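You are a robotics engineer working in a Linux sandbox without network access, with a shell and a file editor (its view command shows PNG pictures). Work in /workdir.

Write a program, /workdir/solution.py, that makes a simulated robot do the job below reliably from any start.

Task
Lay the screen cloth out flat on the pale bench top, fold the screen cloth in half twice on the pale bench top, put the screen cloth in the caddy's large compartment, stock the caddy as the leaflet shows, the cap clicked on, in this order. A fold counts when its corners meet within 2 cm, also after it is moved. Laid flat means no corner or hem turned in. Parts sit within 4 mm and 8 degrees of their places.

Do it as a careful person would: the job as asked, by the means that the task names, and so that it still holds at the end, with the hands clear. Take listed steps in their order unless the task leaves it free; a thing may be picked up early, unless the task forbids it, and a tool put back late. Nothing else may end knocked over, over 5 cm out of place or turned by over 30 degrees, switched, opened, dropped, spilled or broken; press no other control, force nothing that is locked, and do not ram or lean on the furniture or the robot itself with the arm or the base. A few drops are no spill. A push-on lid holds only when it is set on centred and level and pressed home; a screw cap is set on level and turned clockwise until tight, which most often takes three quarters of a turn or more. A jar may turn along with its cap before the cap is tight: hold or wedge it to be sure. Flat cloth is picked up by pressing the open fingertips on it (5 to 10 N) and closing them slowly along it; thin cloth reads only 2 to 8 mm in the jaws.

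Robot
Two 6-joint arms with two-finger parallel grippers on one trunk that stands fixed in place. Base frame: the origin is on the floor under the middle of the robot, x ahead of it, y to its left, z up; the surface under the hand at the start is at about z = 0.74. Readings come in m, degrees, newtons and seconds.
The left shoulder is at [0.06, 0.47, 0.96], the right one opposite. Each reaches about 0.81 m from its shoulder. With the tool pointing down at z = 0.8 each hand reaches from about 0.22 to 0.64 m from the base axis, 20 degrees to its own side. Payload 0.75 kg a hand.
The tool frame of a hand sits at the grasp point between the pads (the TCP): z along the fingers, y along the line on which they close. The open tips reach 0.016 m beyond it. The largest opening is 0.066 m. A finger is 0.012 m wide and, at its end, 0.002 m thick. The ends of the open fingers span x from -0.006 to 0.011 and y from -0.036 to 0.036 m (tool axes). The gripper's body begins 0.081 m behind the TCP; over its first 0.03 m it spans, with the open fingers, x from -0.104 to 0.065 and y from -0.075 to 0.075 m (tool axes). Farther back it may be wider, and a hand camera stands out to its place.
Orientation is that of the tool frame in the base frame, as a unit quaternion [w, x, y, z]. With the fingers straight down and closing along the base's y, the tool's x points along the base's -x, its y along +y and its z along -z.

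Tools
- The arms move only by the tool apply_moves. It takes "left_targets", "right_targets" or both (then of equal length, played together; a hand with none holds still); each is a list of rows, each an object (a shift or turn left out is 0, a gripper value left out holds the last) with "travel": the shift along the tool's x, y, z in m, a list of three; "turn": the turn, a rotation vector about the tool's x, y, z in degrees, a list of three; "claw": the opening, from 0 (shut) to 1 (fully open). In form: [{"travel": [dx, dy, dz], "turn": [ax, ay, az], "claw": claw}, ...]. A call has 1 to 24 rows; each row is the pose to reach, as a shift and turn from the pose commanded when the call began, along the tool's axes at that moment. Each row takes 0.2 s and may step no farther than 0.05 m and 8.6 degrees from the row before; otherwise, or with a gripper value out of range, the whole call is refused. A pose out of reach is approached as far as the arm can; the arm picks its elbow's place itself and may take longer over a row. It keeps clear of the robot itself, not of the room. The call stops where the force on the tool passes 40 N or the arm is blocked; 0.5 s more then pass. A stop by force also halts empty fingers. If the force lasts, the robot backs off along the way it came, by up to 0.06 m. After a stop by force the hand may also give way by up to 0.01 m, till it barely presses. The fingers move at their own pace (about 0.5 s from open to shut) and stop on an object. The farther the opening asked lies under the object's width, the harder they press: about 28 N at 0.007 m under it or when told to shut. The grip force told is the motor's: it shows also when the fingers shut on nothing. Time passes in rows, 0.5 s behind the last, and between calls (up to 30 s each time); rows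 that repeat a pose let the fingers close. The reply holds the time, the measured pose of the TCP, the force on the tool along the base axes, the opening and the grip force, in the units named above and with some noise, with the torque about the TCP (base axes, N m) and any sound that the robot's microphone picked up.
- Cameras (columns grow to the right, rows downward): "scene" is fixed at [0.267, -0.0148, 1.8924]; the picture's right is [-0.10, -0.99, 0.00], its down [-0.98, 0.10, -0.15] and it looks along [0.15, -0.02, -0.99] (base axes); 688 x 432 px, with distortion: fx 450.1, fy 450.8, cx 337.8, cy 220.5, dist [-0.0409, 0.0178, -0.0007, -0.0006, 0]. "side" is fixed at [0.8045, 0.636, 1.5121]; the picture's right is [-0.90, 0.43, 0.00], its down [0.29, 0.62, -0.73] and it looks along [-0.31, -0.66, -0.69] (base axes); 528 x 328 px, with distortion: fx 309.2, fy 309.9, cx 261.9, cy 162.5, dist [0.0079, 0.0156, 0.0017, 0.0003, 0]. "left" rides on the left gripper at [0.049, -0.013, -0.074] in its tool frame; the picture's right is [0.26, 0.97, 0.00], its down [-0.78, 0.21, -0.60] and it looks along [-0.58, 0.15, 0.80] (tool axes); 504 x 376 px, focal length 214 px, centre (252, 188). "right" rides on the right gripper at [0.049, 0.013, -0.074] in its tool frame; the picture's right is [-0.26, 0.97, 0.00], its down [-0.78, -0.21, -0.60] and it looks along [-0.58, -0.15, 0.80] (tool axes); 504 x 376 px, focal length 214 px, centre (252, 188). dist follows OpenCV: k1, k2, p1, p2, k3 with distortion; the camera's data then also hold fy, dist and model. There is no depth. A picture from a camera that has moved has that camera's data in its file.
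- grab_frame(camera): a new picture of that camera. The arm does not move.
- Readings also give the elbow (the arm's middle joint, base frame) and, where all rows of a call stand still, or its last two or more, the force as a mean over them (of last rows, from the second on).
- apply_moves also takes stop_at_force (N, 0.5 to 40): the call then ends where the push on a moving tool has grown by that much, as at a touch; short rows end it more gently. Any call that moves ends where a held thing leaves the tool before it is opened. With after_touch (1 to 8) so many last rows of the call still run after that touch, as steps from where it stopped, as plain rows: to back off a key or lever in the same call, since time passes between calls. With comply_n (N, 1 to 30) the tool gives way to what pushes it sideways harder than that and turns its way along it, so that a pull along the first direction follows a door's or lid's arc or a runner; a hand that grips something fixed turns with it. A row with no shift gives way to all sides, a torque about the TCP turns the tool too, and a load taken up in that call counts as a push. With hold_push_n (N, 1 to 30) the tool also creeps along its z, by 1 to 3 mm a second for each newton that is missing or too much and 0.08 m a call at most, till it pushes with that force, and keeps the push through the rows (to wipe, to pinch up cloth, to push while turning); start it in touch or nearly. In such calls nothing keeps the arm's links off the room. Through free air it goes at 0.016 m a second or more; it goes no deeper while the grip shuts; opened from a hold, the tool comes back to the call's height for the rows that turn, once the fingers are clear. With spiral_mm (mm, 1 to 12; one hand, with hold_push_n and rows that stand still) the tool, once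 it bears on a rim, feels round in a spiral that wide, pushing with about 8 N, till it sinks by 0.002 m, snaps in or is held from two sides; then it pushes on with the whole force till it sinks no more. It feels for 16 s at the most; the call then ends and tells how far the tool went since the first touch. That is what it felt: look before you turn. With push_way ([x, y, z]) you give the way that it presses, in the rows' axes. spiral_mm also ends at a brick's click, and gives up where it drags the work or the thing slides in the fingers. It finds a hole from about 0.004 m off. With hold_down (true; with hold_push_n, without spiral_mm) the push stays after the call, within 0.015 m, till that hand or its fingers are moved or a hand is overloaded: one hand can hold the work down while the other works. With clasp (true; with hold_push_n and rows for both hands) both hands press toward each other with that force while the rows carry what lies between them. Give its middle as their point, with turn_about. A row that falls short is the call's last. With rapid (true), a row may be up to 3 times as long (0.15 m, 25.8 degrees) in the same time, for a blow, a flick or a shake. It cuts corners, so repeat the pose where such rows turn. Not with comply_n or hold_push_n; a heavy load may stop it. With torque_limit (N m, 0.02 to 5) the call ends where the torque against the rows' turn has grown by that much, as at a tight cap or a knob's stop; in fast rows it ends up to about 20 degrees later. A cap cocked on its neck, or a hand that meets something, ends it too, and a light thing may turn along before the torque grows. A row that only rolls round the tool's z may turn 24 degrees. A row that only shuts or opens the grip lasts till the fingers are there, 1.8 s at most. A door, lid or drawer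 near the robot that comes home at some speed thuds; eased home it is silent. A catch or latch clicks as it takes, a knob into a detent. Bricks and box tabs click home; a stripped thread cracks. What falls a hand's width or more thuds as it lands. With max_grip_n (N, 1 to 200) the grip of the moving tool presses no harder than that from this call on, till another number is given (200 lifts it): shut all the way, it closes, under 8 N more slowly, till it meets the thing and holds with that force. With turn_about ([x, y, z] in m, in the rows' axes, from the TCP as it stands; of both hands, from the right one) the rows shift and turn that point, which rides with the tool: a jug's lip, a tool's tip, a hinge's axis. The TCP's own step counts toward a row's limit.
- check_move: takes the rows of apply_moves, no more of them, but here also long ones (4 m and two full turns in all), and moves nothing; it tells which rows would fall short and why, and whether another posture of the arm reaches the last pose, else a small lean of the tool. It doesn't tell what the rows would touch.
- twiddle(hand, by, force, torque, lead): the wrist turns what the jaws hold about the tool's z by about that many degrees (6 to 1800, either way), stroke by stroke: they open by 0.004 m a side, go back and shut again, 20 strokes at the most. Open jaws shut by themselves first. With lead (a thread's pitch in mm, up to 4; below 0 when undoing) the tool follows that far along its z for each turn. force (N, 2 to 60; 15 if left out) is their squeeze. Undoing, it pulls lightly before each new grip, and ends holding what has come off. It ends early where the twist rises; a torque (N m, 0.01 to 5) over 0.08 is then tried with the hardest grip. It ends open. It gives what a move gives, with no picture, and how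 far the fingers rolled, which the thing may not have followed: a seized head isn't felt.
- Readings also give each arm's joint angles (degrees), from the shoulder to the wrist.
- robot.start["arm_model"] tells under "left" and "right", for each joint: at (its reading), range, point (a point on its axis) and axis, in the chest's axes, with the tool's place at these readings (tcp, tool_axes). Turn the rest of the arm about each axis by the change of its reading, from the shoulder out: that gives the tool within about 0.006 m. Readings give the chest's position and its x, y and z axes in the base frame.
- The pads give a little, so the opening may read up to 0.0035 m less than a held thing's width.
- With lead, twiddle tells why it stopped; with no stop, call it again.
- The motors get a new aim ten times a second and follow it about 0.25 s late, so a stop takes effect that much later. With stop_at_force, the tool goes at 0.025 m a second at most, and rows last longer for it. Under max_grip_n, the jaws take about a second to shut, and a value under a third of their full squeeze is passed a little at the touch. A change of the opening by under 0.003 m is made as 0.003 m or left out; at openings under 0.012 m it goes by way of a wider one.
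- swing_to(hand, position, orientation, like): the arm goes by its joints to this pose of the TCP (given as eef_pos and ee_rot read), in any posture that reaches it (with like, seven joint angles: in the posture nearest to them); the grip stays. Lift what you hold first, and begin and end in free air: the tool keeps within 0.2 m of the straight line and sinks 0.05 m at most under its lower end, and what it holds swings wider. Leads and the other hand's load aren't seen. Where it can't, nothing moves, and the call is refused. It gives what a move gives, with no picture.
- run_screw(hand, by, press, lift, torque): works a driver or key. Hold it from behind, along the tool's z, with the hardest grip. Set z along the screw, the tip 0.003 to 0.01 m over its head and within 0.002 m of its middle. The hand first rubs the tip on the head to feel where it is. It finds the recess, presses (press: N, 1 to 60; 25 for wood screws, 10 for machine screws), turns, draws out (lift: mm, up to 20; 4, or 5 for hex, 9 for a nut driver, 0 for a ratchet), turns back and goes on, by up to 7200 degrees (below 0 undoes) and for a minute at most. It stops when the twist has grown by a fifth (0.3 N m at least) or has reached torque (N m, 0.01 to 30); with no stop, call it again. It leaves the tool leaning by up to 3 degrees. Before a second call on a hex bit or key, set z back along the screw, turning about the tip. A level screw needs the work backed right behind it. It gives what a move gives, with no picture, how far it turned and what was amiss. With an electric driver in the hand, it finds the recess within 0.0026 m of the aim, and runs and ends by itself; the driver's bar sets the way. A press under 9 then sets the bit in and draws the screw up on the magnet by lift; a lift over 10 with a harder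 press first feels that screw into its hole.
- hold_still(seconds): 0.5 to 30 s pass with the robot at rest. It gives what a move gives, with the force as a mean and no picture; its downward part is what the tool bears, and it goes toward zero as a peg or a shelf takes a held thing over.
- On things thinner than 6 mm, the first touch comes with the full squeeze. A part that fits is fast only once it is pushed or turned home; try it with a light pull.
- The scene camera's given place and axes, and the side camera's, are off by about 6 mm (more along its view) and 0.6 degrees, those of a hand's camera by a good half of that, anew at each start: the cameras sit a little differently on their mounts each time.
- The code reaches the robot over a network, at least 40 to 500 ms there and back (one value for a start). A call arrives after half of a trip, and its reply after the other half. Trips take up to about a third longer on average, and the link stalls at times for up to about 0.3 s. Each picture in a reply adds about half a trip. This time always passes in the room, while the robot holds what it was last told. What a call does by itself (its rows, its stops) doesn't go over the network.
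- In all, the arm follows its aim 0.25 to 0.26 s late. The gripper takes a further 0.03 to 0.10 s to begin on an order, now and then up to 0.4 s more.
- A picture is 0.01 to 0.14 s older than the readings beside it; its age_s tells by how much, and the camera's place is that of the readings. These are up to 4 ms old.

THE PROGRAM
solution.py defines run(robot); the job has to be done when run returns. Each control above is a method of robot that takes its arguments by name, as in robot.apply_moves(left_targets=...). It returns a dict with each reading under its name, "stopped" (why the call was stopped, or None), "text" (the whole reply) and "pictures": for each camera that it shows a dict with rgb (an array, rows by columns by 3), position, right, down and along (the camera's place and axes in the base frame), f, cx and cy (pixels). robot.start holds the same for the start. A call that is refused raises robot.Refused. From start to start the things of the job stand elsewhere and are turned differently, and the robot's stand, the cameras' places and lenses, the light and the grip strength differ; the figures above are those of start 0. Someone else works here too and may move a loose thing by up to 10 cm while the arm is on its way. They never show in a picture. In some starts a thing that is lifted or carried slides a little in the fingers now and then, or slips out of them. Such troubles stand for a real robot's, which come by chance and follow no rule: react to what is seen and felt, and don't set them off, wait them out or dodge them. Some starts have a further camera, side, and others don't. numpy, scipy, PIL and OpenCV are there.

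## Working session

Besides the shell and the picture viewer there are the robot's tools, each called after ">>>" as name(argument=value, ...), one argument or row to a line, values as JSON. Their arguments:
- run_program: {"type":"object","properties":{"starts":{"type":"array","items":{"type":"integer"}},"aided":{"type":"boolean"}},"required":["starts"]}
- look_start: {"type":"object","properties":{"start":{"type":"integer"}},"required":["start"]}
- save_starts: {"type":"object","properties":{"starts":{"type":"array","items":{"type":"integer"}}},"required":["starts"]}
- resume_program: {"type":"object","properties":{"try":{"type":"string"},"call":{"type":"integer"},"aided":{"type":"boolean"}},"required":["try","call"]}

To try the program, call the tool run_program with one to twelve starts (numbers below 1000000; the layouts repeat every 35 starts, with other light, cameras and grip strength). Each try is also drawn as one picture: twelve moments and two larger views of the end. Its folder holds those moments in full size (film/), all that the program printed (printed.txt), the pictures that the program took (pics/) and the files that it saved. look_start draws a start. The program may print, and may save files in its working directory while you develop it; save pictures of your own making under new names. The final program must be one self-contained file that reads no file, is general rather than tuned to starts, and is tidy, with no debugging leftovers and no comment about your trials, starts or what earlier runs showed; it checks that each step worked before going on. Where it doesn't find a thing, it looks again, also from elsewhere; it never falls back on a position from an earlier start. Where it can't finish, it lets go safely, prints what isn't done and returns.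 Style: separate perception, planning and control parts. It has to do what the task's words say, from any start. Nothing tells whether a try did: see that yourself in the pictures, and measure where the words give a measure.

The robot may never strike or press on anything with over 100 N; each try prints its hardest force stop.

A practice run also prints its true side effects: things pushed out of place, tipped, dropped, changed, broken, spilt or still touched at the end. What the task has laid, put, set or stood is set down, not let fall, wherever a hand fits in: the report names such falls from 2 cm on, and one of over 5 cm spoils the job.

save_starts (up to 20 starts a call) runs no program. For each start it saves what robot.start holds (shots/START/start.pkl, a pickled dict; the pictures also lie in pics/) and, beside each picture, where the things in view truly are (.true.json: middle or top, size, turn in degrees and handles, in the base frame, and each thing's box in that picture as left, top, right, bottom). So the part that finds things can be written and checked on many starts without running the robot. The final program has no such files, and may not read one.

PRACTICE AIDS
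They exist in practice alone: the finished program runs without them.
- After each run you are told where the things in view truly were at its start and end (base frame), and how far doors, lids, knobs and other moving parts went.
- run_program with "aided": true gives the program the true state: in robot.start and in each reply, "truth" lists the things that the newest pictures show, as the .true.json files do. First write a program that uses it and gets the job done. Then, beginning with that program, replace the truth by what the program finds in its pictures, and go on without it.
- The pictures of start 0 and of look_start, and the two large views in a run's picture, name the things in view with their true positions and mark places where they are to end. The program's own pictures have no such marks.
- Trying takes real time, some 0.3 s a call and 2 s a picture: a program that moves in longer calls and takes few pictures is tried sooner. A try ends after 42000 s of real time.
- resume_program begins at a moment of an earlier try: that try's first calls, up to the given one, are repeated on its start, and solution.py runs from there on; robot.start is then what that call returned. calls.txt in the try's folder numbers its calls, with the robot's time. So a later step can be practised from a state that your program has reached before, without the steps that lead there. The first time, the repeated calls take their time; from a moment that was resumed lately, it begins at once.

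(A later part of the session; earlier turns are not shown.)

```bash
cd /workdir/dev; grep -n "" ../runs/109_start131/log.txt | sed -n 305,350p | cut -c1-330; ls ../runs/109_start131/ | tail -20; cat dbg.py | head -80
```

```text
305:[615 t1368] bear {'left': ([-0.2, -1.2, 8.2], 0.7, [-5.0, 7.0, 18.0]), 'right': ([2.5, 0.7, 6.3], 2.6, [-3.0, -3.0, 14.0])}
306:[616 t1371] pinched {'left': ([336.9, 92.9], -75, np.float64(0.0), 0.0024, [1.9, -4.7, 0.4], 13, 2), 'right': ([321.0, -125.6], 105, np.float64(0.0), 0.0044, [6.4, 1.5, 2.2], 12, 0)}
307:[617 t1371] NOTE apply_moves stopped in row 4 (right hand): the held thing left the tool; the commanded pose is now the measured one STOPPED stopped in row 4 (right hand): the held thing left the tool; the commanded pose is now the measured one {}
308:[617 t1373] hold [0.0024, 0.0]
309:[617 t1373] MISHAP the fingers have not caught the cloth
310:[617 t1373] REFUSED swing left  i=[j for j,l in enumerate(L) if l.startswith('chest axes')]
313:           ~~~~~~~~~~~~^^
316:Refused: it found no way there; nothing moved
317:
318:[617 t1373] REFUSED swing left  i=[j for j,l in enumerate(L) if l.startswith('chest axes')]
321:           ~~~~~~~~~~~~^^
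324:Refused: it found no way there; nothing moved
325:
326:[617 t1373] REFUSED swing left  i=[j for j,l in enumerate(L) if l.startswith('chest axes')]
329:           ~~~~~~~~~~~~^^
332:Refused: it found no way there; nothing moved
333:
334:[617 t1373] MISHAP lay the cloth out flat the left arm cannot get to its pose
335:[617 t1373] REFUSED swing left  i=[j for j,l in enumerate(L) if l.startswith('chest axes')]
338:           ~~~~~~~~~~~~^^
341:Refused: it found no way there; nothing moved
342:
343:[617 t1373] REFUSED swing left  i=[j for j,l in enumerate(L) if l.startswith('chest axes')]
346:           ~~~~~~~~~~~~^^
349:Refused: it found no way there; nothing moved
350:
s473_stroke_l.jpg
s475_stroke_l.jpg
s480_f24_top.jpg
s483_peek.jpg
s487_f25_top.jpg
s503_f26_top.jpg
s516_ridge_r.jpg
s517_ridge_s.jpg
s528_f27_top.jpg
s543_f28_top.jpg
s564_f29_top.jpg
s583_f30_top.jpg
s598_f31_top.jpg
s611_f32_top.jpg
solution.py
st1_233.pkl
st1_488.pkl
st2_250.pkl
st2_504.pkl
st3_274.pkl
import pickle, time, os, traceback
from PIL import Image
np.set_printoptions(precision=4, suppress=True, linewidth=250)
T0=time.time(); NP=[0]; RIG=[None]; TRUTH={}
def mm(a): return np.round(1000*np.asarray(a,float),1).tolist()
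def log(*a):
    r=RIG[0]
    with open('log.txt','a') as f: print('[%d t%.0f]'%(r.robot.n,r.reply['t']) if r else '',*a,file=f)
def thing(rig,name): return TRUTH.get(name)
def true_part(rig,part):
    t=TRUTH.get(part.name)
    return 'TRUE(%s foot %.1f tilt %s%s)'%(mm(t['centre'][:2]),1000*t['foot_top_z'][0],t['tilt'],'' if t['n']==rig.robot.n else ' old') if t else 'TRUE?'
def shot(view,tag,pieces=(),k=1):
    im=np.ascontiguousarray(np.clip(view.rgb,0,255).astype(np.uint8))
    for P,c in pieces: cv2.polylines(im,[cv2.convexHull((view.project(P).clip(-2000,2000)*16).astype(np.int32))],True,(255,0,255),1,cv2.LINE_AA,4)
    Image.fromarray(im).save('s%03d_%s.jpg'%(RIG[0].robot.n,tag),quality=92)
def pack(v): return dict(rgb=np.clip(v.rgb+0.5,0,255).astype(np.uint8),place=v.pose.place,axes=v.pose.axes,focal=v.focal,centre=v.centre,dist=v.distortion,hidden=v.hidden)
def state(rig):
    return dict(scene=(rig.scene_pose.place,rig.scene_pose.axes),arms={s:dict(e=a.errors.values,cmd=(a.command.place,a.command.axes),aim=a.aim,way=a.way,trim=a.trim,opening=a.opening) for s,a in rig.arms.items()})
def load_state(rig,name):
    d=pickle.load(open(name,'rb')); rig.scene_pose=Pose(*d['scene'])
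    for s,a in rig.arms.items():
        v=d['arms'][s]; a.errors.values=v['e']; a.command=Pose(*v['cmd']); a.aim=v['aim']; a.way=v['way']; a.trim=v['trim']; a.opening=v['opening']; a.in_step=True
    rig.robot.n=d['n']; return d
class Counted:
    def __init__(s,robot,base=0): s._r=robot; s.n=base; s.start=robot.start; s.Refused=robot.Refused; s.note(robot.start)
    def note(s,r):
        for t in r.get('truth') or []: TRUTH[t['name']]={**t,'n':s.n}
    def __getattr__(s,k):
        f=getattr(s._r,k)
        def g(**kw):
            r=f(**kw); s.n+=1; s.note(r); L=r['text'].split('\n'); i=[j for j,l in enumerate(L) if l.startswith('chest axes')]
            note=[l for l in L[i[0]+1:] if not l.startswith('stops so far')] if i else []
            if note or r.get('stopped'): log('NOTE',k,' | '.join(note)[:400],'STOPPED',r.get('stopped'),{a:b for a,b in r.items() if 'sound' in a or 'hear' in a})
            return r
        return g
def begin(robot,path=None):
    rig=RIG[0]=Rig(Counted(robot))
    if path: rig.extra=load_state(rig,'/workdir/runs/'+path)
    return rig
def checkpoint(rig,name,**extra):
    rig.take(rig.robot.hold_still(seconds=0.5))
    pickle.dump({**state(rig),'n':rig.robot.n,**extra},open(name+'.pkl','wb')); log('CHECKPOINT',name,'real %.0f'%(time.time()-T0))
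def top_view(view,marks=(),lo=(0.2,-0.6),hi=(0.75,0.5),cell=0.0015,outline=None):
    g=Grid(np.array(lo),np.array(hi),cell); im=np.clip(cv2.remap(view.rgb.astype(np.float32),g.pixels(view),None,cv2.INTER_CUBIC),0,255).astype(np.uint8)
    if outline is not None: cv2.polylines(im,[(g.index(outline.points)[:,::-1]*16).astype(np.int32)],True,(0,0,255),1,cv2.LINE_AA,4)
    for k,m in enumerate(marks):
        p=tuple(int(v) for v in g.index(np.array(m))[::-1]); cv2.circle(im,p,3,(255,0,0),1); cv2.putText(im,str(k),(p[0]+4,p[1]-4),0,.4,(255,0,0),1)
    return im
def top(rig,tag,view=None,extra=(),**kw):
    view=view or rig.look('scene'); c=TRUTH.get('screen cloth') or {}
    Image.fromarray(top_view(view,list(c.get('own_corners',[]))+list(extra),**kw)).save('s%03d_%s_top.jpg'%(rig.robot.n,tag),quality=92)
    return view
def keep(view,tag,h=None):
    rig=RIG[0]; d=dict(view=pack(view),truth={k:v for k,v in TRUTH.items()},n=rig.robot.n)
    if h is not None:
        hand=h.arm.pose; g=h.held.carried(h.grip,hand)
        d.update(part=h.part.name,side=h.side,hand=(hand.place,hand.axes),guess=(g.foot,g.axis),width=h.arm.width,seated=[p.name for p in h.bench.seated],caddy=(h.bench.caddy.middle,h.bench.caddy.yaw))
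    pickle.dump(d,open('k%03d_%s.pkl'%(rig.robot.n,tag),'wb'))
def tc():
    t=TRUTH.get('screen cloth'); return np.array(t['own_corners'])
def clog(tag):
    t=TRUTH.get('screen cloth')
    if t: C=tc(); log(tag,'corners',np.round(C*1000).astype(int).tolist(),'gaps',np.round(1000*length(C[:,None]-C[None])[np.triu_indices(4,1)]).astype(int).tolist(),'open',t['lies_open'],'top',t['top_z'],'' if t['n']==RIG[0].robot.n else 'old')
def csnap(scene,bench,tag,extra=()):
    rig=RIG[0]; o=bench.cloth; clog(tag)
    if o is None: return
    l,b=o.sides(); log(tag,'area %.3f'%(o.area/CLOTH_SIDE**2),'sides',mm(l),'bulge',mm(b),'miss',mm(-o.depth(o.full_corners())),'FLAT' if lies_flat(o) else '')
    top(rig,tag,scene,lo=bench.place(-0.02,1.04),hi=bench.place(0.46,0.08),cell=0.0016)
    pickle.dump(dict(view=pack(scene),outline=o.points,truth=dict(TRUTH),held=np.array(extra),corner=bench.corner,tray=(bench.tray.middle,bench.tray.yaw),caddy=(bench.caddy.middle,bench.caddy.yaw)),open('c%03d_%s.pkl'%(rig.robot.n,tag),'wb'))
FILM=[]
def film(rig,tag,cams):
    if tag in FILM:
        for c in cams:
            try: shot(rig.look(c),tag+'_'+c[0])
            except rig.robot.Refused: pass
        clog(tag)
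def rejoin(robot,path,n):
    rig=begin(robot,path); rig.robot.n=n
    for s in SIDES: rig.arms[s].lost_command(); rig.arms[s].opening=rig.arms[s].width; rig.resume(s)
```

View /workdir/runs/109_start131/film.png

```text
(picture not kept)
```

```bash
cd /workdir/dev; grep -n "swing(\|resume(" ../src/*.py; tail -60 ../runs/109_start140/log.txt | cut -c1-260; cat ../src/62_part_jobs.py
```

```text
../src/50_control.py:127:    def swing(self, side, pose):
../src/50_control.py:215:    def resume(self, side):
../src/50_control.py:217:        self.swing(side, self.arms[side].pose.shifted(UP * 0.01))
../src/50_control.py:225:            self.resume(side)
../src/51_cloth_skills.py:175:            rig.resume(side)
../src/52_part_skills.py:36:            self.rig.resume(self.side)
../src/60_setup.py:18:        rig.swing(side, Pose(at_height(here.place, max(here.place[2], 1.0)), hand_axes(0)))
[867 t1882] STOCKED dusting brush
[872 t1894] hand sees swab tube [341.4, 410.8, 740.0] tilt 0 col 0.75 crisp 0.75 TRUE([342.0, 413.0] foot 740.0 tilt 0)
[872 t1894] take swab tube left 12 330 300 seen ([341.4, 410.8, 740.0], 0, 0.75) TRUE([342.0, 413.0] foot 740.0 tilt 0)
[877 t1903] gripped 0.0248 TRUE([342.0, 413.0] foot 740.0 tilt 0)
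[879 t1905] inspect shift [-2.2, 0.2, 1.4] tilt 0.2 score 0.72 foot [345.3, 410.0, 784.5] w 0.0248 TRUE([344.0, 413.0] foot 785.0 tilt 0)
[881 t1911] inspect shift [0.5, 0.3, 2.2] tilt 0.1 score 0.74 foot [366.6, -45.4, 782.9] w 0.0248 TRUE([366.0, -43.0] foot 784.0 tilt 0)
[883 t1914] inspect shift [0.5, -0.6, 1.4] tilt 0.3 score 0.74 foot [366.3, -46.7, 755.5] w 0.0248 TRUE([366.0, -44.0] foot 757.0 tilt 0)
[887 t1920] down [0.5, -0.7, 2.7] [ 0.3 -1.2  2.6] TRUE([365.0, -46.0] foot 743.0 tilt 1)
[890 t1923] hand sees swab tube [362.8, -47.2, 740.0] tilt 0 col 0.77 crisp 0.75 TRUE([365.0, -46.0] foot 740.0 tilt 0)
[890 t1923] set [364.0, -48.0, 740.0] TRUE([365.0, -46.0] foot 740.0 tilt 0)
[895 t1934] hand sees swab tube [364.0, -46.4, 740.0] tilt 0 col 0.74 crisp 0.71 TRUE([365.0, -46.0] foot 740.0 tilt 0)
[895 t1934] take swab tube right 0 60 75 seen ([364.0, -46.4, 740.0], 0, 0.74) TRUE([365.0, -46.0] foot 740.0 tilt 0)
[899 t1941] gripped 0.0248 TRUE([365.0, -46.0] foot 740.0 tilt 0)
[901 t1943] inspect shift [0.2, -0.1, 1.7] tilt 0.2 score 0.68 foot [364.7, -46.2, 782.7] w 0.0248 TRUE([364.0, -47.0] foot 784.0 tilt 0)
[904 t1951] inspect shift [0.5, 0.5, 0.3] tilt 0.2 score 0.71 foot [620.8, -453.6, 791.7] w 0.0248 TRUE([624.0, -452.0] foot 791.0 tilt 1)
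[904 t1951] socket [-2.2, -0.6] shine 0.40 share 0.71 [600.7, -451.0]
[906 t1955] inspect shift [0.4, -0.2, 0.1] tilt 0.3 score 0.72 foot [599.3, -454.8, 789.3] w 0.0248 TRUE([601.0, -453.0] foot 789.0 tilt 0)
[909 t1960] above [-1.6, 1.1, 1.2] TRUE([601.0, -448.0] foot 777.0 tilt 1)
[910 t1961] sunk 0.009 [7.0, 1.4, -0.5] [ 3.6  1.1 13.6] TRUE([608.0, -448.0] foot 776.0 tilt 1)
[913 t1964] inspect shift [-0.4, -0.1, -0.4] tilt 1.1 score 0.71 foot [624.5, -450.2, 795.9] w 0.0248 TRUE([626.0, -449.0] foot 796.0 tilt 0)
[913 t1964] socket [0.2, -0.2] shine 0.45 share 0.80 [600.9, -451.2]
[915 t1968] inspect shift [0.7, 0.9, 0.1] tilt 0.9 score 0.73 foot [601.9, -452.0, 792.8] w 0.0248 TRUE([604.0, -451.0] foot 792.0 tilt 0)
[918 t1973] above [-3.1, -0.5, 3.1] TRUE([601.0, -450.0] foot 778.0 tilt 1)
[919 t1974] sunk 0.009 [2.3, 0.7, -6.1] [ 2.3 -0.4  2. ] TRUE([603.0, -449.0] foot 769.0 tilt 0)
[920 t1976] sunk 0.015 [2.4, 0.3, -11.8] [ 2.2 -0.4  2.3] TRUE([602.0, -449.0] foot 764.0 tilt 0)
[921 t1977] sunk 0.03270000000000001 [2.5, -0.0, -29.8] [ 4.  -1.   2.7] TRUE([602.0, -449.0] foot 746.0 tilt 0)
[924 t1981] in_seat swab tube [-0.5, 0.9, 0.3] tilt 0.4 score 0.71 TRUE([603.0, -449.0] foot 744.0 tilt 0)
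[924 t1981] STOCKED swab tube
[929 t1994] hand sees air bulb [522.0, 371.2, 740.0] tilt 0 col 0.91 crisp 0.83 TRUE([521.0, 373.0] foot 740.0 tilt 0)
[929 t1994] take air bulb left 12 345 300 seen ([522.0, 371.2, 740.0], 0, 0.91) TRUE([521.0, 373.0] foot 740.0 tilt 0)
[933 t2002] gripped 0.0413 TRUE([521.0, 373.0] foot 740.0 tilt 0)
[935 t2004] inspect shift [-2.6, 1.3, 1.5] tilt 0.3 score 0.76 foot [525.9, 370.6, 781.0] w 0.0407 TRUE([523.0, 372.0] foot 781.0 tilt 1)
[937 t2010] inspect shift [-2.5, 0.1, -2.0] tilt 0.2 score 0.75 foot [364.0, -47.9, 786.7] w 0.0396 TRUE([361.0, -41.0] foot 787.0 tilt 3)
[939 t2013] inspect shift [0.7, -0.2, 1.0] tilt 0.3 score 0.75 foot [363.1, -46.9, 754.7] w 0.0396 TRUE([360.0, -41.0] foot 756.0 tilt 3)
[944 t2020] down [-0.6, 0.3, 2.1] [-1.3  2.5  2.9] TRUE([360.0, -41.0] foot 739.0 tilt 3)
[947 t2024] hand sees air bulb [360.7, -46.8, 740.0] tilt 0 col 0.88 crisp 0.84 TRUE([362.0, -45.0] foot 740.0 tilt 0)
[947 t2024] set [364.0, -48.0, 740.0] TRUE([362.0, -45.0] foot 740.0 tilt 0)
[952 t2034] hand sees air bulb [361.6, -43.9, 740.0] tilt 0 col 0.88 crisp 0.82 TRUE([362.0, -45.0] foot 740.0 tilt 0)
[952 t2034] take air bulb right 12 60 45 seen ([361.6, -43.9, 740.0], 0, 0.88) TRUE([362.0, -45.0] foot 740.0 tilt 0)
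[957 t2043] gripped 0.0425 TRUE([363.0, -46.0] foot 740.0 tilt 1)
[959 t2044] inspect shift [-4.5, 0.1, 2.5] tilt 0.3 score 0.73 foot [366.0, -38.9, 782.7] w 0.0407 TRUE([364.0, -43.0] foot 784.0 tilt 2)
[962 t2053] inspect shift [-1.9, -0.3, -4.1] tilt 0.3 score 0.73 foot [622.8, -556.0, 796.5] w 0.0396 TRUE([622.0, -558.0] foot 796.0 tilt 2)
[962 t2053] socket [0.4, 0.9] shine 0.45 share 1.00 [601.1, -507.6]
[964 t2057] inspect shift [1.4, -0.1, 0.3] tilt 0.3 score 0.73 foot [602.3, -510.4, 778.2] w 0.0396 TRUE([601.0, -511.0] foot 778.0 tilt 2)
[967 t2062] above [-0.7, -0.2, 3.1] TRUE([599.0, -509.0] foot 768.0 tilt 2)
[968 t2063] sunk 0.009 [0.9, 1.0, -6.5] [ 1.1 -0.7  2.2] TRUE([600.0, -507.0] foot 759.0 tilt 2)
[969 t2064] sunk 0.015 [1.0, 1.4, -14.3] [0.9 0.4 3. ] TRUE([600.0, -507.0] foot 751.0 tilt 2)
[970 t2065] sunk 0.0222 [1.6, 1.4, -21.6] [1.6 0.7 4.4] TRUE([600.0, -507.0] foot 744.0 tilt 2)
[973 t2069] in_seat air bulb [0.4, 1.6, -0.4] tilt 0.2 score 0.73 TRUE([603.0, -506.0] foot 744.0 tilt 0)
[973 t2069] STOCKED air bulb
[975 t2073] in_seat air bulb [-0.8, -0.1, -0.2] tilt 0.6 score 0.73 TRUE([603.0, -506.0] foot 744.0 tilt 0)
[977 t2076] in_seat swab tube [-0.9, -0.4, 0.1] tilt 0.1 score 0.70 TRUE([603.0, -449.0] foot 744.0 tilt 0)
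[979 t2078] in_seat dusting brush [-10.6, 0.4, -0.2] tilt 0.8 score 0.51 TRUE([596.0, -414.0] foot 739.0 tilt 44)
[981 t2082] in_seat dusting brush [-5.9, 1.1, -0.1] tilt 2.2 score 0.42 TRUE([596.0, -414.0] foot 739.0 tilt 44)
[983 t2086] in_seat pump cap [-1.2, -1.1, -0.2] tilt 0.2 score 0.77 TRUE([603.0, -359.0] foot 836.0 tilt 0)
[983 t2086] ALL STOCKED
[986 t2092] f33 corners [[538, -353, 751], [533, -357, 757], [539, -358, 746], [535, -355, 749]] gaps [9, 7, 4, 13, 8, 6] open 0.26 top 0.76 
[986 t2092] f33 area 0.252 sides [143.7, 141.3, 146.4, 141.7] bulge [2.6, 3.4, 4.3, 2.8] miss [2.9, 2.0, 3.6, 0.5] 
[986 t2092] LAYERS u [149 152 154 150] v [69 65 68 63] z [ 6  9 11 17] max 13 top 0.76 share 1.01 [149.0, 150.0]
[986 t2092] real 2628.017381668091


# ======================================================================================
# The job: clearing room and stocking the caddy
# ======================================================================================

STOCKING_ORDER = (BOTTLE, CAP, BRUSH, TUBE, BULB)
SEARCH_POSES = [("left", 5, 0.33), ("left", 5, 0.5), ("left", 35, 0.5), ("left", 45, 0.34),
                ("right", 55, 0.4), ("right", 35, 0.5), ("right", 5, 0.42), ("right", -15, 0.3)]


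def survey(rig, bench):
    """Look at the whole bench with the arms out of the way."""
    rig.stow(*SIDES)
    bench.update(rig.look("scene", 2))


def hand_views(rig, z=0.97):
    """Pictures of the bench from the hands' cameras, one at a time."""
    for side, azimuth, reach in SEARCH_POSES:
        rig.fetch(side, polar_pose(side, azimuth, reach, z), FULL_OPENING)
        yield rig.look(side)


def find_bench(rig, scene):
    """The bench with the caddy and the tray on it; what the scene camera does not show, the hands' cameras look for."""
    bench, views = Bench(scene), hand_views(rig, 1.05)
    while not (bench.caddy and bench.tray):
        view = next(views, None)
        if view is None:
            raise Trouble("the caddy and the tray cannot both be found")
        bench.update_boxes(view, only_missing=True)
        survey(rig, bench)
    return bench


def search(rig, bench, part):
    """If it is not known where a part is, look for it from above and then with the hands' cameras."""
    if part not in bench.loose:
        survey(rig, bench)
    return part in bench.loose or any(bench.update_from_hand(view, part) for view in hand_views(rig))


def locate(rig, bench, part):
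    if not search(rig, bench, part):
        raise Trouble(f"the {part.name} cannot be found")
    return bench.loose[part]


def handle(rig, bench, part, plan, finish):
    """Take a part and finish with it as told. After a mishap, stand it somewhere if it is still held."""
    handler = Handler(rig, bench, part, plan)
    try:
        handler.take()
        finish(handler)
        return True
    except Mishap as mishap:
        log('MISHAP', mishap)  #D
        bench.failed[part].append(plan)
        rescue(handler)
        return False


def rescue(handler):
    """Stand a held part on a free spot close by; failing that, lower it where it is."""
    errors, part = handler.arm.errors, handler.part
    with suppress(Mishap):
        if handler.held and handler.view:
            here = handler.held.carried(handler.grip, handler.arm.goal).foot
            handler.go_to(handler.arm.goal.shifted(UP * max(OVER_CADDY_Z - here[2], 0.035 * (part is CAP))))
            for spot in free_spots(handler.bench, part, [], lambda spots: length(spots - here[:2])):
                for _, yaw in grasps(errors, spot, handler.plan.lean, narrow_opening(part), handler.bench.solids()):
                    handler.plan = replace(handler.plan, put_yaw=yaw)
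                    if can_turn(errors, handler.arm.goal, handler.pose_for(at_height(spot.foot, CARRY_Z))):
                        return handler.set_down(spot.foot)
    with suppress(Mishap):
        if handler.held:
            log('rescue lowers')  #D
            handler.lower(handler.arm.pose.tip[2] - BENCH_Z)
    handler.let_go()


def shift_part(rig, bench, part, keep_out, cost):
    """Bring a part to the cheapest free spot that a hand can reach; False if there is no way."""
    plan = plan_shift(rig.errors, bench, locate(rig, bench, part), keep_out, cost)
    if plan:
        handle(rig, bench, part, plan, Handler.stand_up if plan.goal.standing else Handler.lay_down)
    return plan is not None


def make_way(rig, bench, part, keep_out):
    """Move the nearest neighbour of a part that no hand can get at."""
    here = bench.loose[part].middle[:2]
    apart = {other: length(sighting.middle[:2] - here) for other, sighting in bench.loose.items() if other is not part}
    return any(shift_part(rig, bench, other, keep_out + [Solid(here, 0, radius=0.17)], lambda spots: length(spots - here))
               for other in sorted(apart, key=lambda other: (other is BRUSH, apart[other])) if apart[other] < 0.16)


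def clear_room(rig, bench):
    """Stand the parts aside that are in the way of the work on the cloth. One that the cloth covers has to wait."""
    left_out, patience = [], {part: min(len(plans) + 2, 12) for part, plans in bench.failed.items()}
    for _ in range(12):
        survey(rig, bench)
        in_way = [part for part in bench.in_the_way() if part not in left_out and len(bench.failed[part]) < patience[part]]
        if not in_way:
            break
        part = max(in_way, key=lambda part: bench.loose[part].middle[1])
        here, keep_out = bench.loose[part].middle[:2], [bench.work_area(0.09)]
        no_nearer = [Solid(here - [0, 1], 0, half=(1, 1.05))]
        if not (shift_part(rig, bench, part, keep_out, lambda spots: length(spots - here) - spots[:, 1])
                or shift_part(rig, bench, part, no_nearer, lambda spots: length(spots - SHOULDER["left"][:2]))):
            left_out.append(part)


def stock_part(rig, bench, part):
    """Put one part in its place, by way of the middle of the bench if the right hand cannot reach it."""
    relay = lambda spots: length(spots - [bench.corner[0] + 0.14, -0.06])
    for _ in range(12):
        survey(rig, bench)
        sighting, rig.heard = locate(rig, bench, part), ""
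        plan = sighting.standing and plan_transfer(rig.errors["right"], bench, sighting, [bench.seat(part)], bench.failed[part])
        if plan and plan.cost < 8:
            if handle(rig, bench, part, plan, Handler.put_on_bottle if part is CAP else Handler.seat):
                seen = bench.in_seat(rig.look("right"), part)
                if seen:
                    if part is CAP:
                        click_cap(rig, seen)
                    return bench.seated.append(part)
        elif not shift_part(rig, bench, part, [], relay) and not make_way(rig, bench, part, []):
            raise Trouble(f"no hand can get at the {part.name}")
    raise Trouble(f"the {part.name} could not be put in its place")


def click_cap(rig, cap):
    if "snap" not in rig.heard and not any(press_cap(rig, cap.at(CAP.height)) for _ in range(3)):
        raise Trouble("the cap does not click on")


def still_seated(rig, bench, part):
    """Look at a part in the caddy from above, from up to three sides."""
    place = bench.seat(part).foot[:2]
    for turn in (0, -35, 35):
        yaw = heading(place - SHOULDER["right"][:2]) + turn
        pose = reaching(rig.arms["right"].errors, at_height(place - 0.01 * direction(yaw), SAFE_Z), yaw)
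        if pose:
            rig.fetch("right", pose, FULL_OPENING)
            if bench.in_seat(rig.look("right"), part):
                return True
    return False


def stock_caddy(rig, bench):
    """Put all the parts in their places, then see that they are all still there."""
    for _ in range(3):
        for part in STOCKING_ORDER:
            if part not in bench.seated:
                stock_part(rig, bench, part)
                log('STOCKED', part.name)  #D
        for part in STOCKING_ORDER[::-1]:
            under_cap = part is BOTTLE and CAP in bench.seated
            if not under_cap and not still_seated(rig, bench, part):
                bench.seated.remove(part)
        if len(bench.seated) == len(STOCKING_ORDER):
            return
    raise Trouble("the parts do not stay in their places")
```

View /workdir/runs/109_start140/film.png

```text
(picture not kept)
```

```bash
cd /workdir/dev; grep -n "" ../runs/109_start140/log.txt | tail -125 | head -68 | cut -c1-240; ls ../runs/109_start140 | grep "^[sk]8[2-6]"; cat ../src/52_part_skills.py
```

```text
347:[762 t1705] press 0.026 [-0.4, 0.7, 0.5] [ 6.4  1.1 12.5] TRUE([602.0, -358.0] foot 837.0 tilt 0)
348:[763 t1707] press 0.034 [-0.1, 0.8, 0.3] [ 5.9  1.  15.6] TRUE([602.0, -358.0] foot 837.0 tilt 0)
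349:[764 t1707] NOTE apply_moves heard: snap STOPPED None {'heard': 'snap'}
350:[764 t1708] press 0.042 [0.5, 0.4, -0.9] [ 5.1  1.7 22.6] TRUE([603.0, -358.0] foot 836.0 tilt 0)
351:[765 t1711] STOCKED pump cap
352:[770 t1723] hand sees dusting brush [330.0, 187.5, 744.0] tilt 0 col 0.46 crisp 0.71 TRUE([330.0, 185.0] foot 744.0 tilt 0)
353:[770 t1723] take dusting brush right 38 75 75 seen ([330.0, 187.5, 744.0], 0, 0.46) TRUE([330.0, 185.0] foot 744.0 tilt 0)
354:[775 t1732] gripped 0.0149 TRUE([331.0, 185.0] foot 744.0 tilt 2)
355:[777 t1734] inspect shift [0.5, 0.5, 1.5] tilt 0.5 score 0.72 foot [330.2, 188.2, 782.4] w 0.0149 TRUE([331.0, 185.0] foot 782.0 tilt 2)
356:[780 t1744] inspect shift [0.8, -1.3, 0.4] tilt 0.6 score 0.74 foot [615.9, -410.7, 787.5] w 0.0149 TRUE([617.0, -412.0] foot 786.0 tilt 1)
357:[780 t1744] socket [1.2, 0.2] shine 0.28 share 0.53 [601.9, -408.4]
358:[782 t1749] inspect shift [0.7, 1.0, 0.3] tilt 0.6 score 0.72 foot [593.8, -409.6, 786.1] w 0.0149 TRUE([594.0, -411.0] foot 785.0 tilt 1)
359:[785 t1754] above [-6.9, 0.9, -0.3] TRUE([596.0, -409.0] foot 776.0 tilt 2)
360:[786 t1755] sunk 0.009 [-2.4, 1.7, -4.6] [-1.7  0.3 14.1] TRUE([600.0, -408.0] foot 775.0 tilt 6)
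361:[787 t1756] sunk 0.015 [-1.7, 2.0, -7.4] [ 0.4 -0.9 15.3] TRUE([601.0, -407.0] foot 774.0 tilt 7)
362:[790 t1759] inspect shift [4.1, 1.1, 4.5] tilt 1.6 score 0.53 foot [612.5, -409.1, 778.7] w 0.0149 TRUE([617.0, -410.0] foot 791.0 tilt 5)
363:[790 t1759] socket [0.0, 0.0] shine 0.23 share 0.38 [601.9, -408.4]
364:[792 t1765] inspect shift [-0.3, -0.0, -0.6] tilt 3.1 score 0.56 foot [592.0, -408.6, 781.9] w 0.0149 TRUE([595.0, -410.0] foot 793.0 tilt 4)
365:[795 t1770] above [-9.0, 1.0, -1.5] TRUE([597.0, -406.0] foot 786.0 tilt 6)
366:[796 t1771] sunk 0.009 [-2.9, 0.6, -9.9] [-0.7 -0.6  2.2] TRUE([599.0, -405.0] foot 778.0 tilt 5)
367:[797 t1772] sunk 0.015 [-2.2, 1.0, -12.9] [-3.5 -0.6  4.9] TRUE([600.0, -405.0] foot 775.0 tilt 6)
368:[798 t1774] sunk 0.03270000000000001 [4.3, 12.1, -20.2] [-2.1  2.1 13.3] TRUE([606.0, -392.0] foot 772.0 tilt 21)
369:[801 t1777] inspect shift [2.7, 0.6, -10.0] tilt 2.2 score 0.57 foot [578.0, -417.3, 800.0] w 0.0149 TRUE([585.0, -406.0] foot 808.0 tilt 17)
370:[801 t1777] socket [0.2, 0.7] shine 0.28 share 0.69 [602.2, -407.7]
371:[803 t1782] inspect shift [-0.2, -0.8, -0.4] tilt 0.2 score 0.54 foot [600.8, -406.2, 791.1] w 0.0149 TRUE([607.0, -397.0] foot 800.0 tilt 15)
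372:[806 t1788] above [-2.4, 3.7, 2.6] TRUE([605.0, -395.0] foot 788.0 tilt 15)
373:[807 t1789] sunk 0.009 [-0.1, -1.3, -10.4] [-1.5  0.1  1.1] TRUE([606.0, -396.0] foot 775.0 tilt 16)
374:[808 t1790] sunk 0.015 [0.9, -1.1, -13.9] [-0.6 -0.9  2.9] TRUE([607.0, -396.0] foot 771.0 tilt 15)
375:[809 t1793] sunk 0.03270000000000001 [3.7, 1.1, -26.7] [-1.1 -0.2  7.4] TRUE([607.0, -398.0] foot 761.0 tilt 11)
376:[812 t1796] inspect shift [-0.5, -1.1, -0.6] tilt 0.6 score 0.56 foot [584.7, -408.5, 794.7] w 0.0126 TRUE([586.0, -403.0] foot 806.0 tilt 10)
377:[812 t1796] socket [0.0, 0.6] shine 0.32 share 0.73 [602.2, -407.1]
378:[814 t1800] inspect shift [-1.9, -1.2, -0.1] tilt 0.2 score 0.55 foot [602.8, -408.4, 794.8] w 0.0126 TRUE([604.0, -403.0] foot 805.0 tilt 9)
379:[817 t1805] above [-1.3, -1.8, 1.2] TRUE([601.0, -404.0] foot 787.0 tilt 9)
380:[818 t1806] sunk 0.009 [-0.7, 1.1, -9.2] [-1.9  0.   1.8] TRUE([601.0, -403.0] foot 777.0 tilt 9)
381:[819 t1808] sunk 0.015 [2.1, 0.7, -12.9] [ 1.  -0.1  3.9] TRUE([604.0, -404.0] foot 773.0 tilt 9)
382:[820 t1810] sunk 0.03270000000000001 [6.8, 9.9, -18.9] [ 1.2  2.4 11. ] TRUE([608.0, -391.0] foot 770.0 tilt 23)
383:[823 t1813] inspect shift [5.9, 0.4, -6.7] tilt 5.9 score 0.53 foot [581.0, -414.8, 795.0] w 0.0121 TRUE([585.0, -399.0] foot 806.0 tilt 23)
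384:[823 t1813] socket [0.2, -0.5] shine 0.27 share 0.64 [602.3, -407.6]
385:[825 t1818] inspect shift [-0.3, 0.2, 0.4] tilt 0.4 score 0.54 foot [603.3, -405.3, 794.3] w 0.012 TRUE([607.0, -397.0] foot 805.0 tilt 17)
386:[828 t1823] above [-0.5, 0.6, 0.5] TRUE([606.0, -399.0] foot 788.0 tilt 17)
387:[829 t1825] sunk 0.009 [-2.0, 0.3, -11.9] [-6.2 -0.1  1.6] TRUE([606.0, -397.0] foot 775.0 tilt 18)
388:[830 t1826] sunk 0.015 [-0.1, 0.7, -15.1] [-3.4  0.6  2. ] TRUE([608.0, -397.0] foot 772.0 tilt 18)
389:[831 t1828] sunk 0.03270000000000001 [3.5, 8.7, -20.7] [-8.5  1.  14.2] TRUE([611.0, -388.0] foot 769.0 tilt 27)
390:[834 t1831] inspect shift [2.4, -0.4, -2.7] tilt 0.5 score 0.49 foot [584.2, -409.8, 794.6] w 0.0117 TRUE([588.0, -396.0] foot 807.0 tilt 25)
391:[834 t1831] socket [0.3, 0.2] shine 0.33 share 0.76 [602.6, -407.5]
392:[836 t1835] inspect shift [-1.4, -0.3, 0.5] tilt 0.2 score 0.47 foot [606.8, -399.8, 794.2] w 0.0117 TRUE([611.0, -387.0] foot 806.0 tilt 25)
393:[839 t1840] above [5.6, 3.3, 7.6] TRUE([611.0, -392.0] foot 796.0 tilt 24)
394:[840 t1841] sunk 0.009 [1.7, -2.0, -5.1] [ 0.5 -0.4  2.3] TRUE([608.0, -393.0] foot 783.0 tilt 25)
395:[841 t1842] sunk 0.015 [2.2, -2.0, -11.4] [ 2.  -0.3  1.6] TRUE([608.0, -393.0] foot 777.0 tilt 25)
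396:[842 t1844] sunk 0.03270000000000001 [5.6, 2.9, -20.3] [-7.1  1.  13.3] TRUE([612.0, -388.0] foot 770.0 tilt 29)
397:[845 t1848] inspect shift [-0.1, -0.6, -0.4] tilt 0.7 score 0.47 foot [584.2, -407.6, 795.4] w 0.0116 TRUE([587.0, -394.0] foot 809.0 tilt 32)
398:[845 t1848] socket [0.2, 0.7] shine 0.33 share 0.78 [602.9, -406.8]
399:[847 t1852] inspect shift [-0.5, -0.3, 0.2] tilt 0.5 score 0.46 foot [606.5, -407.9, 795.9] w 0.0116 TRUE([610.0, -395.0] foot 810.0 tilt 31)
400:[850 t1857] above [3.0, -2.0, 3.7] TRUE([609.0, -395.0] foot 794.0 tilt 32)
401:[851 t1858] sunk 0.009 [-2.2, 0.0, -10.8] [-4.5 -0.2  2.1] TRUE([605.0, -395.0] foot 779.0 tilt 31)
402:[852 t1859] sunk 0.015 [-2.2, -0.5, -16.4] [-0.6 -0.7  2.5] TRUE([605.0, -396.0] foot 774.0 tilt 29)
403:[853 t1862] sunk 0.03270000000000001 [2.0, 4.7, -24.3] [-2.8  0.3 11.8] TRUE([609.0, -392.0] foot 772.0 tilt 37)
404:[856 t1865] inspect shift [-3.0, 0.0, -2.3] tilt 0.4 score 0.44 foot [582.3, -405.0, 794.4] w 0.0104 TRUE([585.0, -392.0] foot 811.0 tilt 38)
405:[856 t1865] socket [0.1, -0.3] shine 0.35 share 0.82 [602.9, -407.1]
406:[858 t1869] inspect shift [-1.9, -0.2, 2.0] tilt 0.0 score 0.46 foot [598.7, -400.4, 790.6] w 0.0104 TRUE([601.0, -390.0] foot 808.0 tilt 38)
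407:[861 t1874] above [-4.1, 2.1, 4.8] TRUE([600.0, -394.0] foot 799.0 tilt 38)
408:[862 t1875] sunk 0.009 [-1.3, -1.9, -10.2] [-1.7  0.1  2.4] TRUE([599.0, -397.0] foot 782.0 tilt 31)
409:[863 t1876] sunk 0.015 [0.4, -2.4, -15.7] [ 2.2 -1.1  2.3] TRUE([600.0, -399.0] foot 777.0 tilt 29)
410:[864 t1878] sunk 0.03270000000000001 [1.0, -5.6, -31.0] [-2.4 -2.3  5.1] TRUE([600.0, -401.0] foot 762.0 tilt 32)
411:[867 t1882] in_seat dusting brush [-3.1, -0.6, -0.8] tilt 0.7 score 0.48 TRUE([596.0, -414.0] foot 739.0 tilt 44)
412:[867 t1882] STOCKED dusting brush
413:[872 t1894] hand sees swab tube [341.4, 410.8, 740.0] tilt 0 col 0.75 crisp 0.75 TRUE([342.0, 413.0] foot 740.0 tilt 0)
414:[872 t1894] take swab tube left 12 330 300 seen ([341.4, 410.8, 740.0], 0, 0.75) TRUE([342.0, 413.0] foot 740.0 tilt 0)
k823_held.pkl
k825_held.pkl
k834_held.pkl
k836_held.pkl
k845_held.pkl
k847_held.pkl
k856_held.pkl
k858_held.pkl
s823_held.jpg
s823_socket.jpg
s825_held.jpg
s834_held.jpg
s834_socket.jpg
s836_held.jpg
s845_held.jpg
s845_socket.jpg
s847_held.jpg
s856_held.jpg
s856_socket.jpg
s858_held.jpg
s867_seat.jpg


# ======================================================================================
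# Control: taking, carrying and seating parts
# ======================================================================================

PART_GRIP = 16                    # N: enough to carry and seat a part, and gentle on the cap and the bulb
NUDGES = [(-0.7, 0), (-3, 0), (-1, 2), (-1, -2), (1.8, 0),      # mm away from the shoulder and across, to find a hole
          (1, 3), (1, -3), (-4, 3), (-4, -3)]


class Handler:
    """One hand's work on one part, from the first look to letting go."""

    def __init__(self, rig, bench, part, plan):
        self.rig, self.bench, self.part, self.plan = rig, bench, part, plan
        self.side, self.arm = plan.side, rig.arms[plan.side]
        self.grip = self.held = self.view = None          # the part is at self.held with the hand at self.grip

    def pose_for(self, foot):
        return pose_to_put(self.grip, self.held, Sighting(self.part, foot, UP), self.plan.put_yaw)

    @property
    def foot(self):
        return self.held.carried(self.grip, self.arm.pose).foot

    def check_hold(self):
        if self.arm.width < self.part.grip_width * 0.6 or "left the" in (self.rig.reply["stopped"] or ""):
            self.held = None
            raise Mishap(f"the {self.part.name} is not in the fingers")

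    def go(self, path):
        stopped = self.rig.play({self.side: path})["stopped"]
        self.check_hold()
        if stopped or length(self.arm.pose.tip - self.arm.goal.tip) > 0.025:
            self.rig.resume(self.side)
            raise Mishap(f"the hand fell short: {stopped}")

    def go_to(self, pose, speed=0.08):
        self.go(straight(self.arm.goal, pose, speed))

    def take(self):
        """Look once more from close by, then grip the part."""
        rig, plan, expected = self.rig, self.plan, self.bench.loose[self.part]
        rig.fetch(self.side, drawn_back(grasp_pose(expected, plan.take_yaw, plan.lean)), FULL_OPENING)
        seen = self.bench.update_from_hand(rig.look(self.side), self.part)
        log('take', self.part.name, plan.side, plan.lean, plan.take_yaw, plan.put_yaw, 'seen', seen and (mm(seen.foot), round(seen.tilt), round(float(seen.score), 2)), true_part(rig, self.part))  #D
        if seen is None:
            del self.bench.loose[self.part]
            raise Mishap(f"the {self.part.name} is not where it was")
        if length(seen.middle - expected.middle) > 0.012 or seen.axis @ expected.axis < 0.96:
            raise Mishap(f"the {self.part.name} has moved")
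        pose = grasp_pose(seen, plan.take_yaw, plan.lean)
        if rig.move(self.side, drawn_back(pose), pose, speed=0.12, opening=wide_opening(self.part))["stopped"]:
            raise Mishap(f"the hand met something on its way to the {self.part.name}")
        rig.settle(self.side)
        if length(self.arm.pose.tip - pose.tip) > 0.004:
            raise Mishap(f"the hand does not get to the {self.part.name}")
        across = self.arm.pose.axes[:, 1]
        self.grip, self.held = self.arm.pose, replace(seen, foot=seen.foot + across * ((self.arm.pose.place - seen.middle) @ across))
        rig.grip({self.side: 0.0}, rows=1, max_grip_n=PART_GRIP)
        log('gripped', self.arm.width, true_part(rig, self.part))  #D
        self.check_hold()
        del self.bench.loose[self.part]

    def lift(self):
        """Raise the part to carrying height, upright."""
        if self.held.standing:
            self.go_to(self.arm.goal.shifted(UP * (CARRY_Z - self.held.foot[2])))
        else:
            self.go(self.checked(raising_path(self.arm.errors, self.grip, self.held, self.bench.solids())))
        self.inspect()
        if self.foot[2] < CARRY_Z - 0.006:
            self.go_to(self.arm.goal.shifted(UP * (CARRY_Z - self.foot[2])))
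            self.inspect()

    def checked(self, path):
        if path is None:
            raise Mishap(f"there is no way to carry the {self.part.name}")
        return path

    def inspect(self):
        """See how the part sits in the fingers now, and give the picture without it."""
        self.view, hand = self.rig.look(self.side), self.arm.pose
        guess = self.held.carried(self.grip, hand)
        keep(self.view, 'held', self)  #D
        seen = fit_held(self.view, guess, hand)
        log('inspect', 'shift', mm(hand.local(seen.foot) - hand.local(guess.foot)), 'tilt %.1f' % seen.tilt, 'score %.2f' % seen.score, 'foot', mm(seen.foot), 'w', self.arm.width, true_part(self.rig, self.part))  #D
        shot(self.view, 'held', seen.pieces())  #D
        if seen.score < 0.4:
            raise Mishap(f"the {self.part.name} sits badly in the fingers")
        self.grip, self.held = hand, seen
        return hide(self.view, seen, margin=4)

    def carry(self, pose):
        hand = self.arm.goal
        self.go(self.checked(carry_path(self.arm.errors, hand, self.held.carried(self.grip, hand), pose, self.bench.solids())))

    def lower(self, deepest):
        """Go down by small steps till the hand lags behind because the part bears on something."""
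        for _ in range(int(deepest / 0.003)):
            if self.arm.pose.tip[2] - self.arm.goal.tip[2] > 0.0015:
                break
            self.go_to(self.arm.goal.shifted(-UP * 0.003), speed=0.02)

    def let_go(self):
        self.rig.grip({self.side: narrow_opening(self.part)}, rows=3)
        self.held = None
        self.rig.withdraw(self.side)

    def set_down(self, foot):
        """Stand the part on the bench, and see that it stays up."""
        self.carry(self.pose_for(at_height(foot, CARRY_Z)))
        self.inspect()
        self.go_to(self.pose_for(foot + UP * 0.016))
        self.inspect()
        self.rig.ease_down(self.side, self.pose_for(foot + UP * 0.004))
        self.go_to(self.pose_for(foot - UP * 0.002), speed=0.02)
        self.lower(0.012)
        log('down', mm(self.arm.pose.tip - self.arm.goal.tip), self.arm.force, true_part(self.rig, self.part))  #D
        self.bench.loose[self.part] = resting(self.part, foot, foot[2])
        self.let_go()
        self.bench.update_from_hand(self.rig.look(self.side), self.part)
        log('set', mm(foot), true_part(self.rig, self.part))  #D

    def stand_up(self):
        self.lift()
        self.set_down(self.plan.goal.foot)

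    def lay_down(self):
        """Take a lying part to where it can be stood up."""
        pose = grasp_pose(self.plan.goal, self.plan.put_yaw, self.plan.lean)
        self.go_to(self.arm.goal.shifted(UP * 0.045))
        self.carry(pose.shifted(UP * 0.045))
        self.go_to(pose, speed=0.05)
        self.bench.loose[self.part] = self.plan.goal
        self.let_go()

    def find_socket(self):
        """Bring the part beside its socket and see where the middle of its rim is."""
        bench = self.bench
        above = self.pose_for(at_height(bench.seat(self.part).foot, OVER_CADDY_Z))
        self.carry(peeping_pose(self.arm.errors, bench, self.grip, self.held, self.view, above, bench.solids()))
        view = bench.without_seated(self.inspect())
        caddy, shine = fit_sockets(view, bench.caddy, self.part, [part for part in SOCKETS if part not in bench.seated])
        log('socket', mm(caddy.middle - bench.caddy.middle), 'shine %.2f' % shine, 'share %.2f' % rim_in_view(view, caddy, self.part).mean(), mm(caddy.place(SOCKETS[self.part][0])))  #D
        shot(view, 'socket', [(rim_points(caddy, self.part), None)])  #D
        if shine < 0.1:
            raise Mishap(f"the socket of the {self.part.name} cannot be seen")
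        bench.note_caddy(caddy)
        return rim_points(caddy, self.part).mean(0)

    def find_collar(self):
        """Bring the cap over the bottle and see where the middle of the bottle's collar is."""
        bottle = self.bench.seat(BOTTLE)
        beside = bottle.at(BOTTLE.height + 0.016) + 0.06 * unit(at_height(self.foot - bottle.foot, 0))
        if self.foot[2] < bottle.at(COLLAR)[2]:
            self.carry(self.pose_for(at_height(beside, OVER_CADDY_Z + 0.04)))
            self.go_to(self.pose_for(beside))
        self.go_to(self.pose_for(bottle.at(BOTTLE.height + 0.016)))
        seen = fit_seated(self.inspect(), bottle, CADDY.top)
        log('bottle', mm(seen.at(COLLAR)), '%.2f tilt %.1f' % (seen.score, seen.tilt), true_part(self.rig, BOTTLE))  #D
        shot(self.view, 'bottle', seen.pieces())  #D
        if seen.score < 0.4:
            raise Mishap(f"the {BOTTLE.name} cannot be seen in its socket")
        self.go_to(self.pose_for(seen.at(BOTTLE.height + 0.008)))
        return seen.at(COLLAR)

    def gets_down(self, rim, depth):
        """Lower the part's foot so far below a rim; False if the hand lags behind."""
        self.go_to(self.pose_for(rim - UP * depth), speed=0.03)
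        log('sunk', depth, mm(self.foot - rim), self.arm.force, true_part(self.rig, self.part))  #D
        return self.foot[2] < rim[2] - depth + min(depth / 2, 0.006)

    def sink(self, find_hole, depths):
        """Lower the part's foot into a hole by stages, trying round about if it bears on the rim."""
        for nudge in NUDGES:
            hole = find_hole()
            aim = hole + rot_z(heading(hole - SHOULDER[self.side])) @ at_height(nudge, 0) / 1000
            aim += at_height(0.0015 * self.arm.goal.axes[:, 2], 0)       # seen aslant, the foot seems too far ahead
            self.go_to(self.pose_for(aim + UP * 0.015))
            self.inspect()
            self.rig.ease_down(self.side, self.pose_for(aim + UP * 0.003))
            log('above', mm(self.foot - hole), true_part(self.rig, self.part))  #D
            if all(self.gets_down(aim, depth) for depth in depths):
                return
            self.go_to(self.pose_for(aim + UP * 0.022))
        raise Mishap(f"the {self.part.name} does not go in")

    def seat(self):
        """Stand the part in its socket."""
        self.lift()
        self.sink(self.find_socket, (0.009, 0.015, SOCKETS[self.part][1] - LINING + 0.001))
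        self.let_go()

    def put_on_bottle(self):
        """Set the cap on the bottle's collar."""
        self.lift()
        self.sink(self.find_collar, [0.009])
        self.go_to(self.arm.goal.shifted(-UP * 0.003), speed=0.03)
        self.let_go()


def press_cap(rig, top):
    """Press on the top of the cap with the right hand's shut fingers; True if it clicks."""
    arm, radial = rig.arms["right"], heading(top - SHOULDER["right"])
    pose = reaching(arm.errors, top + at_height(0.005 * direction(radial), 0.0), radial, tilt=6)
    push = -UP - at_height(0.35 * direction(radial), 0)             # the soft arm gives outwards
    rig.fetch("right", pose.shifted(UP * 0.04), 0.0)
    rig.move("right", pose.shifted(UP * 0.016))
    rig.ease_down("right", pose.shifted(UP * 0.004))
    rig.move("right", pose, speed=0.02)
    idle = arm.force[2]
    for depth in np.arange(0.01, 0.085, 0.008):
        stopped = rig.move("right", pose.shifted(push * depth), speed=0.03)["stopped"]
        log('press', round(depth, 3), mm(arm.pose.tip - pose.tip), arm.force, true_part(rig, CAP))  #D
        if stopped or "snap" in rig.heard or abs(arm.force[2] - idle) > 30 or length(arm.pose.tip - pose.tip) > 0.009:
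            break
    rig.move("right", pose, pose.shifted(UP * 0.02), speed=0.05)
    rig.withdraw("right")
    return "snap" in rig.heard
```

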